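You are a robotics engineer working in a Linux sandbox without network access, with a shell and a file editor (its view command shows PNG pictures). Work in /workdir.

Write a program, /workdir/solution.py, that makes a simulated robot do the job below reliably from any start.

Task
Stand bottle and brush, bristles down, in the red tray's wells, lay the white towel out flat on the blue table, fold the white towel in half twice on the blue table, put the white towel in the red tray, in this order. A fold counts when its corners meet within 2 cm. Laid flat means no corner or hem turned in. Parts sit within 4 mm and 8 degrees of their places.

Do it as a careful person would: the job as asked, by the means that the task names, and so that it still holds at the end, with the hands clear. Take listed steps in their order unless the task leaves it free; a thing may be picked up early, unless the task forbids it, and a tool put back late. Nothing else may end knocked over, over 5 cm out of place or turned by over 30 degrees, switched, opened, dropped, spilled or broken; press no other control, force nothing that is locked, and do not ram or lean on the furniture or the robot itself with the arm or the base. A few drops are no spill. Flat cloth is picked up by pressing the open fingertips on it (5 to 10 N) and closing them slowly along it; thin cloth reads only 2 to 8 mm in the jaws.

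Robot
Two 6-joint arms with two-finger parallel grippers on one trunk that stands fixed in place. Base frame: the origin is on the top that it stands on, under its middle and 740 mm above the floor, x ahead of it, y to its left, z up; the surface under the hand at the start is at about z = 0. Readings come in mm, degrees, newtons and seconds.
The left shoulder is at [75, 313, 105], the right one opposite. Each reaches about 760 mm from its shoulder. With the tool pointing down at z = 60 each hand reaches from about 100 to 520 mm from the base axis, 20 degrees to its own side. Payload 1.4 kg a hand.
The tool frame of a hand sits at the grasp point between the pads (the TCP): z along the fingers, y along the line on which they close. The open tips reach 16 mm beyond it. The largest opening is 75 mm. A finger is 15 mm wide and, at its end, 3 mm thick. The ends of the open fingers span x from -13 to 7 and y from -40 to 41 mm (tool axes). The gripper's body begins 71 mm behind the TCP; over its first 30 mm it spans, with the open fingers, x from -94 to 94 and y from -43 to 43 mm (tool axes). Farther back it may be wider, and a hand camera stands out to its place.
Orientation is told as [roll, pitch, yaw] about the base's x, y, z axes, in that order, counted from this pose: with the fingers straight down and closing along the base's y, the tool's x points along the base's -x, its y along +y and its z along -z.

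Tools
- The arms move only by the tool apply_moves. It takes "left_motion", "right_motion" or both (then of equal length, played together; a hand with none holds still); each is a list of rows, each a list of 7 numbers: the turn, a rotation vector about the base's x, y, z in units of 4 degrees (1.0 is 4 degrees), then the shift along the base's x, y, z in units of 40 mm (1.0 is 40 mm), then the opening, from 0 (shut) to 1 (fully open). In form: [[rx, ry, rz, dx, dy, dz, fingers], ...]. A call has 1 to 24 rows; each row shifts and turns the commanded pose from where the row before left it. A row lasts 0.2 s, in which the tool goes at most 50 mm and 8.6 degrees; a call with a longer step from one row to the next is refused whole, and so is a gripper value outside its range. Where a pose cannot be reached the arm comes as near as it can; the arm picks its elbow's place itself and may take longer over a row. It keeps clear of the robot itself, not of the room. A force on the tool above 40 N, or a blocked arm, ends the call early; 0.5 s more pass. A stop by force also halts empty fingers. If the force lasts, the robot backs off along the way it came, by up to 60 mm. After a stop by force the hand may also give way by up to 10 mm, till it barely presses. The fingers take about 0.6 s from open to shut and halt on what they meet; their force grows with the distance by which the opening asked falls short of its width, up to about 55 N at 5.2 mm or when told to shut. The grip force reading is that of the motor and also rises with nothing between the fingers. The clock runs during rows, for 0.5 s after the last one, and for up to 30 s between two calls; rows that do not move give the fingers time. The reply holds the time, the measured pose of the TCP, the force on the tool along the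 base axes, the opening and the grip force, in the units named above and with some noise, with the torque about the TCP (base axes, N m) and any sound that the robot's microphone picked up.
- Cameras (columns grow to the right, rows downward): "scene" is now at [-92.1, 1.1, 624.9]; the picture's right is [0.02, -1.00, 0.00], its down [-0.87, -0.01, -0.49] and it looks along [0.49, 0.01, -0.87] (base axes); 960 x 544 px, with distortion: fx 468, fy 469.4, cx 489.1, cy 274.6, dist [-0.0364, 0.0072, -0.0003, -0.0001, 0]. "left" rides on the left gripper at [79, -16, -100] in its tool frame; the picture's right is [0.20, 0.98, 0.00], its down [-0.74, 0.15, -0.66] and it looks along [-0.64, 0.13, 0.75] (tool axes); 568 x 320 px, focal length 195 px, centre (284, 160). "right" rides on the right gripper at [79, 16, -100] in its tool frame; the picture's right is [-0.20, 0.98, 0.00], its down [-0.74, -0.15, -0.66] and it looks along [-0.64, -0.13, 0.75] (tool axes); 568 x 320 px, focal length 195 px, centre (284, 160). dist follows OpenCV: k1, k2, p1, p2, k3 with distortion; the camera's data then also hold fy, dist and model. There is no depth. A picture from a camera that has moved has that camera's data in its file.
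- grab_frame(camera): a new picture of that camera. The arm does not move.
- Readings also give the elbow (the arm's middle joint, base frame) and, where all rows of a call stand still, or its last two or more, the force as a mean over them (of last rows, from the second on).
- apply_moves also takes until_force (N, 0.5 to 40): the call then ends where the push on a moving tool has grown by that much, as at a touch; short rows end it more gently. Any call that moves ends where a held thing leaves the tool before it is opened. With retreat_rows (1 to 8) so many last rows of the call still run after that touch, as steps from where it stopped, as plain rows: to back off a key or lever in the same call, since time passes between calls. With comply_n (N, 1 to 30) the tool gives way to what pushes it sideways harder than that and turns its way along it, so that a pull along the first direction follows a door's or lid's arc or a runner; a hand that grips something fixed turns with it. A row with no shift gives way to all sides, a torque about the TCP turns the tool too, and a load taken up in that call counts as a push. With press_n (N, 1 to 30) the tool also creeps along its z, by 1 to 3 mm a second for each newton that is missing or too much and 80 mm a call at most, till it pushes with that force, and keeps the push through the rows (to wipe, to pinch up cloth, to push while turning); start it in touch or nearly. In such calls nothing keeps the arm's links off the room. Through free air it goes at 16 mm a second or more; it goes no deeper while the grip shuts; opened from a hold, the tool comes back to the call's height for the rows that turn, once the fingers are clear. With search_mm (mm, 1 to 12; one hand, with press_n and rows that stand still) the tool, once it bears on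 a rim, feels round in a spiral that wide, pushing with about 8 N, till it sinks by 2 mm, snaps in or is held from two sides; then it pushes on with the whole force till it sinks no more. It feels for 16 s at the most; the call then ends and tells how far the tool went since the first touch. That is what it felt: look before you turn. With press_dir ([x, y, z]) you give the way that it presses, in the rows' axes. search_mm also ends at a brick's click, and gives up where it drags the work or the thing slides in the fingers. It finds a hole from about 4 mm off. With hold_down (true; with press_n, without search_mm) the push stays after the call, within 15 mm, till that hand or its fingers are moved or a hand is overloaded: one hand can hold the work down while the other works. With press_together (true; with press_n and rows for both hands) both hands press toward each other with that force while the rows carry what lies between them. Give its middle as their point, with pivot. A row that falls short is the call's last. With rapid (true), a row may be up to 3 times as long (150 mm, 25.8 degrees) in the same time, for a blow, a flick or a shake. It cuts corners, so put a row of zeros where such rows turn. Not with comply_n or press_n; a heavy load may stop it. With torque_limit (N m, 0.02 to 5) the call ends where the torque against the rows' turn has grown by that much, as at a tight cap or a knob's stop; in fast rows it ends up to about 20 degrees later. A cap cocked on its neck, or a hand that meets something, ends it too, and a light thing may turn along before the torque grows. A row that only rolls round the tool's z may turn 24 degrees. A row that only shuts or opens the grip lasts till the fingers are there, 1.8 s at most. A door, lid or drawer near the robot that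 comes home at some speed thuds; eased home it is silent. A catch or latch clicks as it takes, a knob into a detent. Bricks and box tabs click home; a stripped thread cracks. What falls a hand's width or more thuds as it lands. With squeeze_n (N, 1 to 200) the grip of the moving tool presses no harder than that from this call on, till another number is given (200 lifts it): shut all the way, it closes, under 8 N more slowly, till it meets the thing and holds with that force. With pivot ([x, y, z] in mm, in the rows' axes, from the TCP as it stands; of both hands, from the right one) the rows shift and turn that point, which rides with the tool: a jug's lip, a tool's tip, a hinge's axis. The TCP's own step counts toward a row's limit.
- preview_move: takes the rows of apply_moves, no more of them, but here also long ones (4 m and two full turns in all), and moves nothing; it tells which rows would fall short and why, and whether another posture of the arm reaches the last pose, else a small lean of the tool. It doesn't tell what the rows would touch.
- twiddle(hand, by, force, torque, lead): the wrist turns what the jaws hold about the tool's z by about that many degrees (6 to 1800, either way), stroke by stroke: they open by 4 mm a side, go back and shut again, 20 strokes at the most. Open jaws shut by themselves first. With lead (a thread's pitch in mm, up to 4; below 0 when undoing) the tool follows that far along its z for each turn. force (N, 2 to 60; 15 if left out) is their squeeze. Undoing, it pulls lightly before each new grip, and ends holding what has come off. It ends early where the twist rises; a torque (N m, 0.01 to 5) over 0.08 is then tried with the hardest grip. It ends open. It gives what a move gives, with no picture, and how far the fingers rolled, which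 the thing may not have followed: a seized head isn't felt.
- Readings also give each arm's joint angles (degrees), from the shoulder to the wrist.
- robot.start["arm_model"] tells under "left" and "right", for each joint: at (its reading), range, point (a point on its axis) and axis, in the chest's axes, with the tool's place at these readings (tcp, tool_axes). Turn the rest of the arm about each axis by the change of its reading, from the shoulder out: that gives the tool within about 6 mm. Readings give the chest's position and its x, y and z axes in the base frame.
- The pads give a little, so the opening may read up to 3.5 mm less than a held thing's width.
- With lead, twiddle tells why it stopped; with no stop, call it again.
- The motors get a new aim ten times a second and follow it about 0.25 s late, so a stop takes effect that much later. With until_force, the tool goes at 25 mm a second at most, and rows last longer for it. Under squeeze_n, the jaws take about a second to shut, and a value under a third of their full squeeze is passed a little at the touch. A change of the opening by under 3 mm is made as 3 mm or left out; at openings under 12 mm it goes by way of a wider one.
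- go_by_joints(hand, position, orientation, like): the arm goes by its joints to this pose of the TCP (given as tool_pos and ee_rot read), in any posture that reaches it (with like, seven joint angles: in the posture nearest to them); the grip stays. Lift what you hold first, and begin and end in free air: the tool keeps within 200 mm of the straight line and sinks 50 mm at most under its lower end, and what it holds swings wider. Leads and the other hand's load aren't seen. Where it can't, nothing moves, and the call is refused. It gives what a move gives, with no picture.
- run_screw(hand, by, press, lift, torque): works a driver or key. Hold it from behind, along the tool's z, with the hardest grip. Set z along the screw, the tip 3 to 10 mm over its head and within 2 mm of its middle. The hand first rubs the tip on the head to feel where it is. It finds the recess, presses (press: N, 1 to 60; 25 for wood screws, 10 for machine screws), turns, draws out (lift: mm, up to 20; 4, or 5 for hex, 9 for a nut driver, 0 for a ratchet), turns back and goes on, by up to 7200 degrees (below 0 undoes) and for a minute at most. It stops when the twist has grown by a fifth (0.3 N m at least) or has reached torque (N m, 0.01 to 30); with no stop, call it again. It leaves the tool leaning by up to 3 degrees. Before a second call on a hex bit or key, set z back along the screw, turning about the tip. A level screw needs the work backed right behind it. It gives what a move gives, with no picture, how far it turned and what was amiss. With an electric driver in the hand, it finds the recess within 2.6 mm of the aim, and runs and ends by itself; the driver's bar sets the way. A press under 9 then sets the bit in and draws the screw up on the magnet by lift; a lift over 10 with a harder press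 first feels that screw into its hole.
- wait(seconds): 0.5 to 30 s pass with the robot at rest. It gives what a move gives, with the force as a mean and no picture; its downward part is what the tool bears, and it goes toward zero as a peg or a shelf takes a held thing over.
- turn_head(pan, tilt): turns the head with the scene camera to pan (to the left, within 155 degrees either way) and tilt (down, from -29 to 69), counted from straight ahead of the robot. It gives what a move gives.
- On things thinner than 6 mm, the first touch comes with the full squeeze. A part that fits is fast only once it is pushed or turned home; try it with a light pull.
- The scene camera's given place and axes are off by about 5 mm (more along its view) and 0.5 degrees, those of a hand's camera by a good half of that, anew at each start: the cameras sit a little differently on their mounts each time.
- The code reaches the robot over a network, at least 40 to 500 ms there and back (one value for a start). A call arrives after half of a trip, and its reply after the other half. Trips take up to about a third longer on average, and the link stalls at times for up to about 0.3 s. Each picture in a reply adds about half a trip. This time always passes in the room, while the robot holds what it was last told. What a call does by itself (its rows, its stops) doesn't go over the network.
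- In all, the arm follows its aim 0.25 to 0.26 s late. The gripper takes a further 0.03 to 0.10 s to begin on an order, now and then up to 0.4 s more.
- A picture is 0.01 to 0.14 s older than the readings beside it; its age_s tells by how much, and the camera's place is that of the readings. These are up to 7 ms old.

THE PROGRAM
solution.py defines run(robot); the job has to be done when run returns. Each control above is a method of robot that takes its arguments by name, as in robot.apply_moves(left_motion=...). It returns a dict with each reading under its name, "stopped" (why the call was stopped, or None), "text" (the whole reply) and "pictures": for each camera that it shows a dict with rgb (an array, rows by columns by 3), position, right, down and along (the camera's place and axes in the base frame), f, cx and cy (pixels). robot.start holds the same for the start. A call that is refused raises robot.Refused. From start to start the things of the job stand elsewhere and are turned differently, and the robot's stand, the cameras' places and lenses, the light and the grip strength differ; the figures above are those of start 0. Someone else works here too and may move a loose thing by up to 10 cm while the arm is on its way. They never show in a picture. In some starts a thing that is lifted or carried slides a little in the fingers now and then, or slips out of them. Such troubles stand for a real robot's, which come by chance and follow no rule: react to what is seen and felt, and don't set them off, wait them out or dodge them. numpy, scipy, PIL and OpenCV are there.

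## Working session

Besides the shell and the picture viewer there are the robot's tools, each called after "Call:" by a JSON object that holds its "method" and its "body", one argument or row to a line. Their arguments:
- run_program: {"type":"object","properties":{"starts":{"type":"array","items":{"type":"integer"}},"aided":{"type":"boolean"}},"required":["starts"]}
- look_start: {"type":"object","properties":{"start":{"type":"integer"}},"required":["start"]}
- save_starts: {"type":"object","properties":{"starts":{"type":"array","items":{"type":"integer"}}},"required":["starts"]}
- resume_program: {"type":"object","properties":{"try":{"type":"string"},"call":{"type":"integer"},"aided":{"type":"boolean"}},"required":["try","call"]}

Start 0 reads:
clock: 0.0
left_tool_pos: [242.9, 493.9, 120.5]
left_ee_rot: [0.3, 0.3, 0.0]
left_contact_force: [0.0, 0.3, -0.2]
left_wrist_torque: [0.03, 0.0, -0.02]
left_opening: 75.1
left_finger_force: 0.1
left_joint angles: [-40.3, 5.8, 0.0, 99.6, 74.6, 90.4, -40.3]
left_elbow: [94.9, 330.0, 368.0]
right_tool_pos: [396.5, -295.4, 124.8]
right_ee_rot: [0.5, 1.0, 0.0]
right_contact_force: [0.7, 1.8, -0.1]
right_wrist_torque: [-0.01, 0.04, 0.03]
right_opening: 75.1
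right_finger_force: 0.0
right_joint angles: [0.5, 25.4, 0.0, 73.6, 81.9, 89.5, 0.5]
right_elbow: [193.0, -299.0, 344.0]
chest position: [-0.2, 0.1, 105.1]
chest axes: [[1.0, 0.0, 0.0], [0.0, 1.0, 0.0], [0.0, 0.0, 1.0]]
head pan, tilt: [0.9, 60.5]
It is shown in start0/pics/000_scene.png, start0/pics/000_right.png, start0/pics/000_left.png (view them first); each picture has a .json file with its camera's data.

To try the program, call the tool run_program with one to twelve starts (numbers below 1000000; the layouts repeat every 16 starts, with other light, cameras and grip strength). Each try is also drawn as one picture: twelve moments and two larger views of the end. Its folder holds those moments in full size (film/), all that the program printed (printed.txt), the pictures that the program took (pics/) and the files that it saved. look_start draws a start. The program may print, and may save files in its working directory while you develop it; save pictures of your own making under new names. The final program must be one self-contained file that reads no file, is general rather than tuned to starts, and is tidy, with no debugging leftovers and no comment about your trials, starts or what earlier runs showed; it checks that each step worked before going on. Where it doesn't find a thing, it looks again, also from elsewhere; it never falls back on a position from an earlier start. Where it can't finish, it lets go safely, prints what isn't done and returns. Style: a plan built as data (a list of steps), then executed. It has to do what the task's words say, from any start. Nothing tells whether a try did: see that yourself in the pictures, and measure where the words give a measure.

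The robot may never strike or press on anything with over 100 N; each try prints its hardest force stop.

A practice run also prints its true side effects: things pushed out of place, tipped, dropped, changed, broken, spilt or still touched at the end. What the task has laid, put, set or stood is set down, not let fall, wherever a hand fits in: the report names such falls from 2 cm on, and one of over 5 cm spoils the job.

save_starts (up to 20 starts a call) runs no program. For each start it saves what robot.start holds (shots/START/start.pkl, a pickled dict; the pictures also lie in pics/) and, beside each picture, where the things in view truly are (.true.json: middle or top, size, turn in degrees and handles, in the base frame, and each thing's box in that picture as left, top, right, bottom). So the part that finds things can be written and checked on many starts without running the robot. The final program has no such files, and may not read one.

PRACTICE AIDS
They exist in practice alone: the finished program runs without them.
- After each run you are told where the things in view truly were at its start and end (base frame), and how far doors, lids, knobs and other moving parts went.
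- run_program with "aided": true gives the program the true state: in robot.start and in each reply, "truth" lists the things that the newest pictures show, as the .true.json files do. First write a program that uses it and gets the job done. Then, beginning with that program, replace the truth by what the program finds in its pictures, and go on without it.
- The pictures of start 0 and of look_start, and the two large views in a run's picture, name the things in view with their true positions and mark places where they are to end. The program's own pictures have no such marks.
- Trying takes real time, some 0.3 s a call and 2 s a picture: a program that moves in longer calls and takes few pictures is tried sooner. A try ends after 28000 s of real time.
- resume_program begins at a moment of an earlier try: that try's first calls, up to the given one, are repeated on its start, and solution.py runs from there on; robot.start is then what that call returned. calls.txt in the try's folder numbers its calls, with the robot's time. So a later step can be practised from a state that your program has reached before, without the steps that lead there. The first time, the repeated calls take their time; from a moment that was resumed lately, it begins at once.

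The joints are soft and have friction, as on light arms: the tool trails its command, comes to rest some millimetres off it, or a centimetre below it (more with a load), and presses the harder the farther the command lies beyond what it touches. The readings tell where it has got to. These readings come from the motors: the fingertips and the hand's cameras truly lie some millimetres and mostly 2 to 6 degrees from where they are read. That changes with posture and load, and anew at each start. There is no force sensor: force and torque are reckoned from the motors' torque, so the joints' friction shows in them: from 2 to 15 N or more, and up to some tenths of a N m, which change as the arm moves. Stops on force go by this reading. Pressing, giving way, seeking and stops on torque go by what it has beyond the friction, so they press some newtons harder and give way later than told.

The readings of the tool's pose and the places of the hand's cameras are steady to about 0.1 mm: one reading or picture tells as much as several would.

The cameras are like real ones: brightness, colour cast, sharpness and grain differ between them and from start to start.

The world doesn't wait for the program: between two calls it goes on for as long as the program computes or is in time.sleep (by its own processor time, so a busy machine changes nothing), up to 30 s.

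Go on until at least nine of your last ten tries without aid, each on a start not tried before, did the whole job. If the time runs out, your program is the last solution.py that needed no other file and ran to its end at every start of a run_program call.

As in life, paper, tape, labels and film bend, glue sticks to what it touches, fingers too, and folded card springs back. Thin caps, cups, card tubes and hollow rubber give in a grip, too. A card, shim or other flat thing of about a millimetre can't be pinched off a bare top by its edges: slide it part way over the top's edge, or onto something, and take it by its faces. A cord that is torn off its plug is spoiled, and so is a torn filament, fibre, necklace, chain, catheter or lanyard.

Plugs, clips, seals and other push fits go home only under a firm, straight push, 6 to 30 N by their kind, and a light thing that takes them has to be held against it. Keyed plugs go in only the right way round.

```bash
cd /workdir; ls -laR . | head -50; cat start0/pics/*.json; nproc; free -g; python3 -c "import numpy, scipy, cv2, PIL; print(numpy.__version__, scipy.__version__, cv2.__version__)"; python3 --version
```

```text
.:
total 16
drwxr-xr-x  4 agent agent 4096 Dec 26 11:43 .
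drwxr-xr-x 22 root  root  4096 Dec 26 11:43 ..
drwxr-xr-x  2 agent agent 4096 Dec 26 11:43 pics
drwxr-xr-x  3 agent agent 4096 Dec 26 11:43 start0

./pics:
total 8
drwxr-xr-x 2 agent agent 4096 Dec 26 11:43 .
drwxr-xr-x 4 agent agent 4096 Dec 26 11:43 ..

./start0:
total 12
drwxr-xr-x 3 agent agent 4096 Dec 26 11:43 .
drwxr-xr-x 4 agent agent 4096 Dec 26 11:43 ..
drwxr-xr-x 2 agent agent 4096 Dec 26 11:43 pics

./start0/pics:
total 1324
drwxr-xr-x 2 agent agent   4096 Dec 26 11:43 .
drwxr-xr-x 3 agent agent   4096 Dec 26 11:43 ..
-rw-r--r-- 1 agent agent    192 Jan  1  1970 000_left.json
-rw-r--r-- 1 agent agent 277994 Jan  1  1970 000_left.png
-rw-r--r-- 1 agent agent    195 Jan  1  1970 000_right.json
-rw-r--r-- 1 agent agent 308618 Jan  1  1970 000_right.png
-rw-r--r-- 1 agent agent    270 Jan  1  1970 000_scene.json
-rw-r--r-- 1 agent agent 744146 Jan  1  1970 000_scene.png
{"position": [165.3, 477.4, 220.6], "right": [-0.2036, 0.979, 0.005], "down": [0.7414, 0.1508, 0.6539], "along": [0.6395, 0.137, -0.7566], "f": 194.6, "cx": 284.0, "cy": 160.0, "age_s": 0.134}{"position": [319.7, -279.6, 225.7], "right": [0.203, 0.9792, 0.004], "down": [0.7489, -0.1579, 0.6436], "along": [0.6309, -0.1276, -0.7654], "f": 194.6, "cx": 284.0, "cy": 160.0, "age_s": 0.119}{"position": [-92.1, 1.1, 624.9], "right": [0.0166, -0.9999, 0.0], "down": [-0.8698, -0.0144, -0.4931], "along": [0.493, 0.0082, -0.87], "f": 468.0, "cx": 489.1, "cy": 274.6, "fy": 469.4, "dist": [-0.0364, 0.0072, -0.0003, -0.0001, 0], "model": "radial", "age_s": 0.129}2
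               total        used        free      shared  buff/cache   available
Mem:               3           0           3           0           0           3
Swap:              0           0           0
2.3.5 1.16.1 4.12.0
Python 3.13.15
```

View /workdir/start0/pics/000_scene.png

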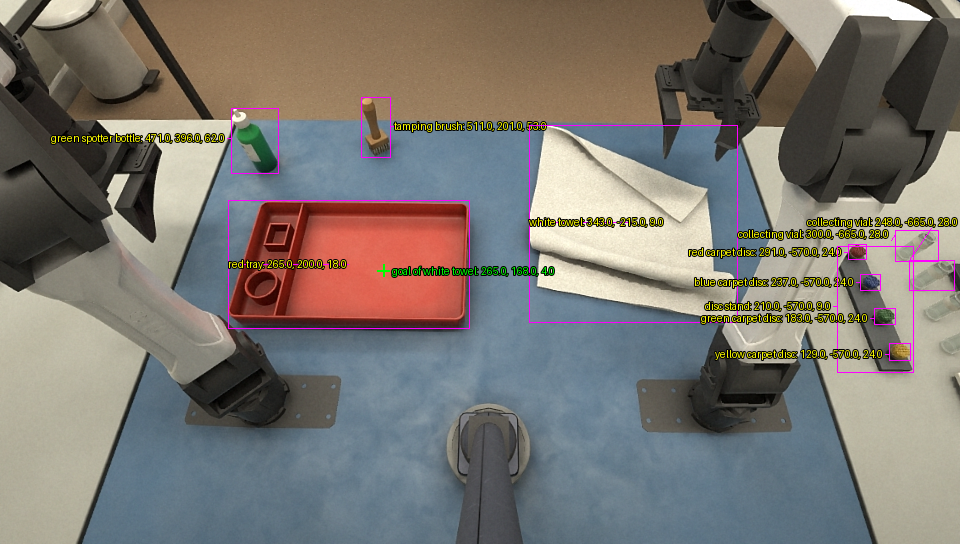

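View /workdir/start0/pics/000_right.png

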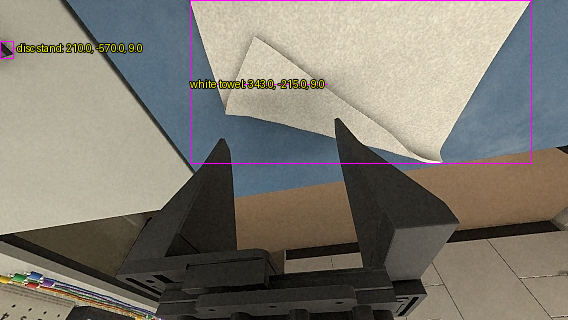

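View /workdir/start0/pics/000_left.png

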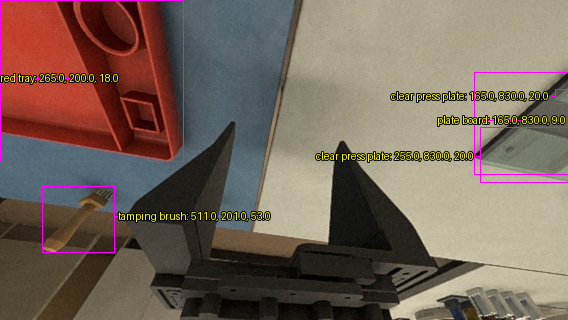

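Call:
{"method": "save_starts", "body": {
  "starts": [0,1,2,3,4,5,6,7,8,9,10,11,12,13,14,15]
}}

```text
shots/0: start.pkl, pics/000_scene.true.json, pics/000_right.true.json, pics/000_left.true.json
shots/1: start.pkl, pics/000_scene.true.json, pics/000_right.true.json, pics/000_left.true.json
shots/2: start.pkl, pics/000_scene.true.json, pics/000_right.true.json, pics/000_left.true.json
shots/3: start.pkl, pics/000_scene.true.json, pics/000_right.true.json, pics/000_left.true.json
shots/4: start.pkl, pics/000_scene.true.json, pics/000_right.true.json, pics/000_left.true.json
shots/5: start.pkl, pics/000_scene.true.json, pics/000_right.true.json, pics/000_left.true.json
shots/6: start.pkl, pics/000_scene.true.json, pics/000_right.true.json, pics/000_left.true.json
shots/7: start.pkl, pics/000_scene.true.json, pics/000_right.true.json, pics/000_left.true.json
shots/8: start.pkl, pics/000_scene.true.json, pics/000_right.true.json, pics/000_left.true.json
shots/9: start.pkl, pics/000_scene.true.json, pics/000_right.true.json, pics/000_left.true.json
shots/10: start.pkl, pics/000_scene.true.json, pics/000_right.true.json, pics/000_left.true.json
shots/11: start.pkl, pics/000_scene.true.json, pics/000_right.true.json, pics/000_left.true.json
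shots/12: start.pkl, pics/000_scene.true.json, pics/000_right.true.json, pics/000_left.true.json
shots/13: start.pkl, pics/000_scene.true.json, pics/000_right.true.json, pics/000_left.true.json
shots/14: start.pkl, pics/000_scene.true.json, pics/000_right.true.json, pics/000_left.true.json
shots/15: start.pkl, pics/000_scene.true.json, pics/000_right.true.json, pics/000_left.true.json
```

```bash
cd /workdir; ls shots/0 shots/0/pics; cat shots/0/pics/000_scene.true.json; echo; python3 -c "
import pickle, numpy as np
d=pickle.load(open('shots/0/start.pkl','rb'))
for k,v in d.items():
    if k=='pictures':
        for c,p in v.items(): print(c,{kk:(vv if kk!='rgb' else vv.shape) for kk,vv in p.items()})
    else: print(k,':',v)
"
python3 -c "
from PIL import Image
for k in range(4):
    W=Image.new('RGB',(1920,1088))
    for i in range(4):
        W.paste(Image.open(f'shots/{k*4+i}/pics/000_scene.png'),((i%2)*960,(i//2)*544))
    W.save(f'/tmp/m{k}.png')
"
```

```text
shots/0:
pics
start.pkl

shots/0/pics:
000_left.json
000_left.png
000_left.true.json
000_right.json
000_right.png
000_right.true.json
000_scene.json
000_scene.png
000_scene.true.json
{"time_s": 0.0, "things": [{"name": "green spotter bottle", "centre": [471.0, 396.0, 62.0], "size": [38.0, 38.0, 124.0], "yaw": 180.0, "tilt": 0, "foot_top_z": [0.0, 124.0], "box": [231, 108, 278, 173]}, {"name": "tamping brush", "centre": [511.0, 201.0, 53.0], "size": [26.0, 34.0, 106.0], "yaw": -144.0, "tilt": 0, "foot_top_z": [0.0, 106.0], "box": [361, 97, 390, 157]}, {"name": "white towel", "centre": [343.0, -215.0, 9.0], "corners": [[555.0, -96.0, 18.0], [234.0, -71.0, 3.0], [179.0, -355.0, 3.0], [414.0, -362.0, 17.0]], "top_z": 42.0, "own_corners": [[350.0, -307.0, 9.0], [555.0, -96.0, 18.0], [234.0, -71.0, 3.0], [179.0,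 -355.0, 3.0]], "lies_open": 0.67, "box": [529, 125, 737, 322]}, {"name": "blue table", "top": [265.0, 10.0, 0.0], "size": [920.0, 620.0], "yaw": -90.0}, {"name": "red tray", "top": [265.0, 168.0, 4.0], "size": [256.0, 192.0], "yaw": 90.0}, {"name": "red tray", "centre": [265.0, 200.0, 18.0], "size": [330.0, 200.0, 35.0], "yaw": 90.0, "tilt": 0, "foot_top_z": [0.0, 35.0], "box": [228, 200, 469, 328]}, {"name": "red carpet disc", "centre": [291.0, -570.0, 24.0], "size": [21.0, 21.0, 13.0], "yaw": 90.0, "tilt": 0, "foot_top_z": [17.0, 30.0], "box": [848, 244, 866, 259]}, {"name": "blue carpet disc", "centre": [237.0, -570.0, 24.0], "size": [21.0, 21.0, 13.0], "yaw": 90.0, "tilt": 0, "foot_top_z": [17.0, 30.0], "box": [860, 274, 880, 290]}, {"name": "clear press plate", "centre": [255.0, 830.0, 20.0], "size": [140.0, 56.0, 5.0], "yaw": 90.0, "tilt": 0, "foot_top_z": [17.0, 22.0]}, {"name": "disc stand", "centre": [210.0, -570.0, 9.0], "size": [45.0, 205.0, 17.0], "yaw": 90.0, "tilt": 0, "foot_top_z": [0.0, 17.0], "box": [837, 246, 913, 372]}, {"name": "clear press plate", "centre": [165.0, 830.0, 20.0], "size": [140.0, 56.0, 5.0], "yaw": 90.0, "tilt": 0, "foot_top_z": [17.0, 22.0]}, {"name": "green carpet disc", "centre": [183.0, -570.0, 24.0], "size": [21.0, 21.0, 13.0], "yaw": 90.0, "tilt": 0, "foot_top_z": [17.0, 30.0], "box": [874, 308, 895, 324]}, {"name": "plate board", "centre": [165.0, 830.0, 9.0], "size": [130.0, 240.0, 17.0], "yaw": 90.0, "tilt": 0, "foot_top_z": [0.0, 17.0]}, {"name": "collecting vial", "centre": [300.0, -665.0, 28.0], "size": [22.0, 22.0, 56.0], "yaw": 90.0, "tilt": 0, "foot_top_z": [0.0, 56.0], "box": [895, 230, 938, 261]}, {"name": "yellow carpet disc", "centre": [129.0, -570.0, 24.0], "size": [21.0, 21.0, 13.0], "yaw": 90.0, "tilt": 0, "foot_top_z":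 [17.0, 30.0], "box": [889, 343, 910, 360]}, {"name": "collecting vial", "centre": [248.0, -665.0, 28.0], "size": [22.0, 22.0, 56.0], "yaw": 90.0, "tilt": 0, "foot_top_z": [0.0, 56.0], "box": [909, 260, 954, 290]}]}
stopped : None
text : clock: 0.0
left_tool_pos: [242.9, 493.9, 120.5]
left_ee_rot: [0.3, 0.3, 0.0]
left_contact_force: [0.0, 0.3, -0.2]
left_wrist_torque: [0.03, 0.0, -0.02]
left_opening: 75.1
left_finger_force: 0.1
left_joint angles: [-40.3, 5.8, 0.0, 99.6, 74.6, 90.4, -40.3]
left_elbow: [94.9, 330.0, 368.0]
right_tool_pos: [396.5, -295.4, 124.8]
right_ee_rot: [0.5, 1.0, 0.0]
right_contact_force: [0.7, 1.8, -0.1]
right_wrist_torque: [-0.01, 0.04, 0.03]
right_opening: 75.1
right_finger_force: 0.0
right_joint angles: [0.5, 25.4, 0.0, 73.6, 81.9, 89.5, 0.5]
right_elbow: [193.0, -299.0, 344.0]
chest position: [-0.2, 0.1, 105.1]
chest axes: [[1.0, 0.0, 0.0], [0.0, 1.0, 0.0], [0.0, 0.0, 1.0]]
head pan, tilt: [0.9, 60.5]
clock : 0.0
left_tool_pos : [242.9, 493.9, 120.5]
left_ee_rot : [0.3, 0.3, 0.0]
left_contact_force : [0.0, 0.3, -0.2]
left_wrist_torque : [0.03, 0.0, -0.02]
left_opening : 75.1
left_finger_force : 0.1
left_joint angles : [-40.3, 5.8, 0.0, 99.6, 74.6, 90.4, -40.3]
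left_elbow : [94.9, 330.0, 368.0]
right_tool_pos : [396.5, -295.4, 124.8]
right_ee_rot : [0.5, 1.0, 0.0]
right_contact_force : [0.7, 1.8, -0.1]
right_wrist_torque : [-0.01, 0.04, 0.03]
right_opening : 75.1
right_finger_force : 0.0
right_joint angles : [0.5, 25.4, 0.0, 73.6, 81.9, 89.5, 0.5]
right_elbow : [193.0, -299.0, 344.0]
chest position : [-0.2, 0.1, 105.1]
chest axes : [[1.0, 0.0, 0.0], [0.0, 1.0, 0.0], [0.0, 0.0, 1.0]]
head pan, tilt : [0.9, 60.5]
scene {'position': array([-92.1,   1.1, 624.9]), 'right': array([ 0.0166, -0.9999,  0.    ]), 'down': array([-0.8698, -0.0144, -0.4931]), 'along': array([ 0.493 ,  0.0082, -0.87  ]), 'f': 468.0, 'cx': 489.1, 'cy': 274.6, 'fy': 469.4, 'dist': array([-0.0364,  0.0072, -0.0003, -0.0001,  0.    ]), 'model': 'radial', 'age_s': 0.129, 'rgb': (544, 960, 3)}
right {'position': array([ 319.7, -279.6,  225.7]), 'right': array([0.203 , 0.9792, 0.004 ]), 'down': array([ 0.7489, -0.1579,  0.6436]), 'along': array([ 0.6309, -0.1276, -0.7654]), 'f': 194.6, 'cx': 284.0, 'cy': 160.0, 'age_s': 0.119, 'rgb': (320, 568, 3)}
left {'position': array([165.3, 477.4, 220.6]), 'right': array([-0.2036,  0.979 ,  0.005 ]), 'down': array([0.7414, 0.1508, 0.6539]), 'along': array([ 0.6395,  0.137 , -0.7566]), 'f': 194.6, 'cx': 284.0, 'cy': 160.0, 'age_s': 0.134, 'rgb': (320, 568, 3)}
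arm_model : {'left': {'at': [-40.29, 5.76, 0.0, 99.62, 74.65, 90.41, -40.27], 'range': [[-148.0, 173.0], [-88.0, 118.0], [0.0, 0.0], [2.0, 175.0], [-88.0, 88.0], [2.0, 178.0], [-118.0, 118.0]], 'point': [[60.0, 300.0, -40.9], [75.3, 312.9, 0.0], [75.3, 312.9, 0.0], [95.5, 330.0, 262.7], [287.8, 493.1, 255.6], [317.9, 518.6, 181.5], [287.6, 493.3, 146.3]], 'axis': [[0.0, 0.0, -1.0], [-0.6467, 0.7628, 0.0], [0.0, 0.0, 0.0], [-0.6467, 0.7628, 0.0], [-0.6467, 0.7628, 0.0], [0.7628, 0.6467, -0.0006], [0.0051, -0.0051, 1.0]], 'slides': [False, False, False, False, False, False, False], 'tcp': [242.9, 493.9, 15.5], 'tool_axes': [[-1.0, -0.0004, 0.0051], [-0.0004, 1.0, 0.0051], [-0.0051, 0.0051, -1.0]]}, 'right': {'at': [0.5, 25.39, 0.0, 73.64, 81.93, 89.52, 0.52], 'range': [[-148.0, 173.0], [-88.0, 118.0], [0.0, 0.0], [2.0, 175.0], [-88.0, 88.0], [2.0, 178.0], [-118.0, 118.0]], 'point': [[60.0, -300.0, -40.9], [80.0, -299.8, 0.0], [80.0, -299.8, 0.0], [193.2, -298.8, 238.5], [444.6, -296.7, 259.3], [482.8, -296.3, 184.7], [442.8, -296.4, 150.1]], 'axis': [[0.0, 0.0, 1.0], [-0.0086, 1.0, 0.0], [0.0, 0.0, 0.0], [-0.0086, 1.0, 0.0], [-0.0086, 1.0, 0.0], [-0.9998, -0.0086, 0.0167], [-0.0167, 0.0083, -0.9998]], 'slides': [False, False, False, False, False, False, False], 'tcp': [396.6, -295.3, 19.8], 'tool_axes': [[-0.9999, 0.0005, 0.0168], [0.0006, 1.0, 0.0083], [-0.0167, 0.0083, -0.9998]]}}
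```

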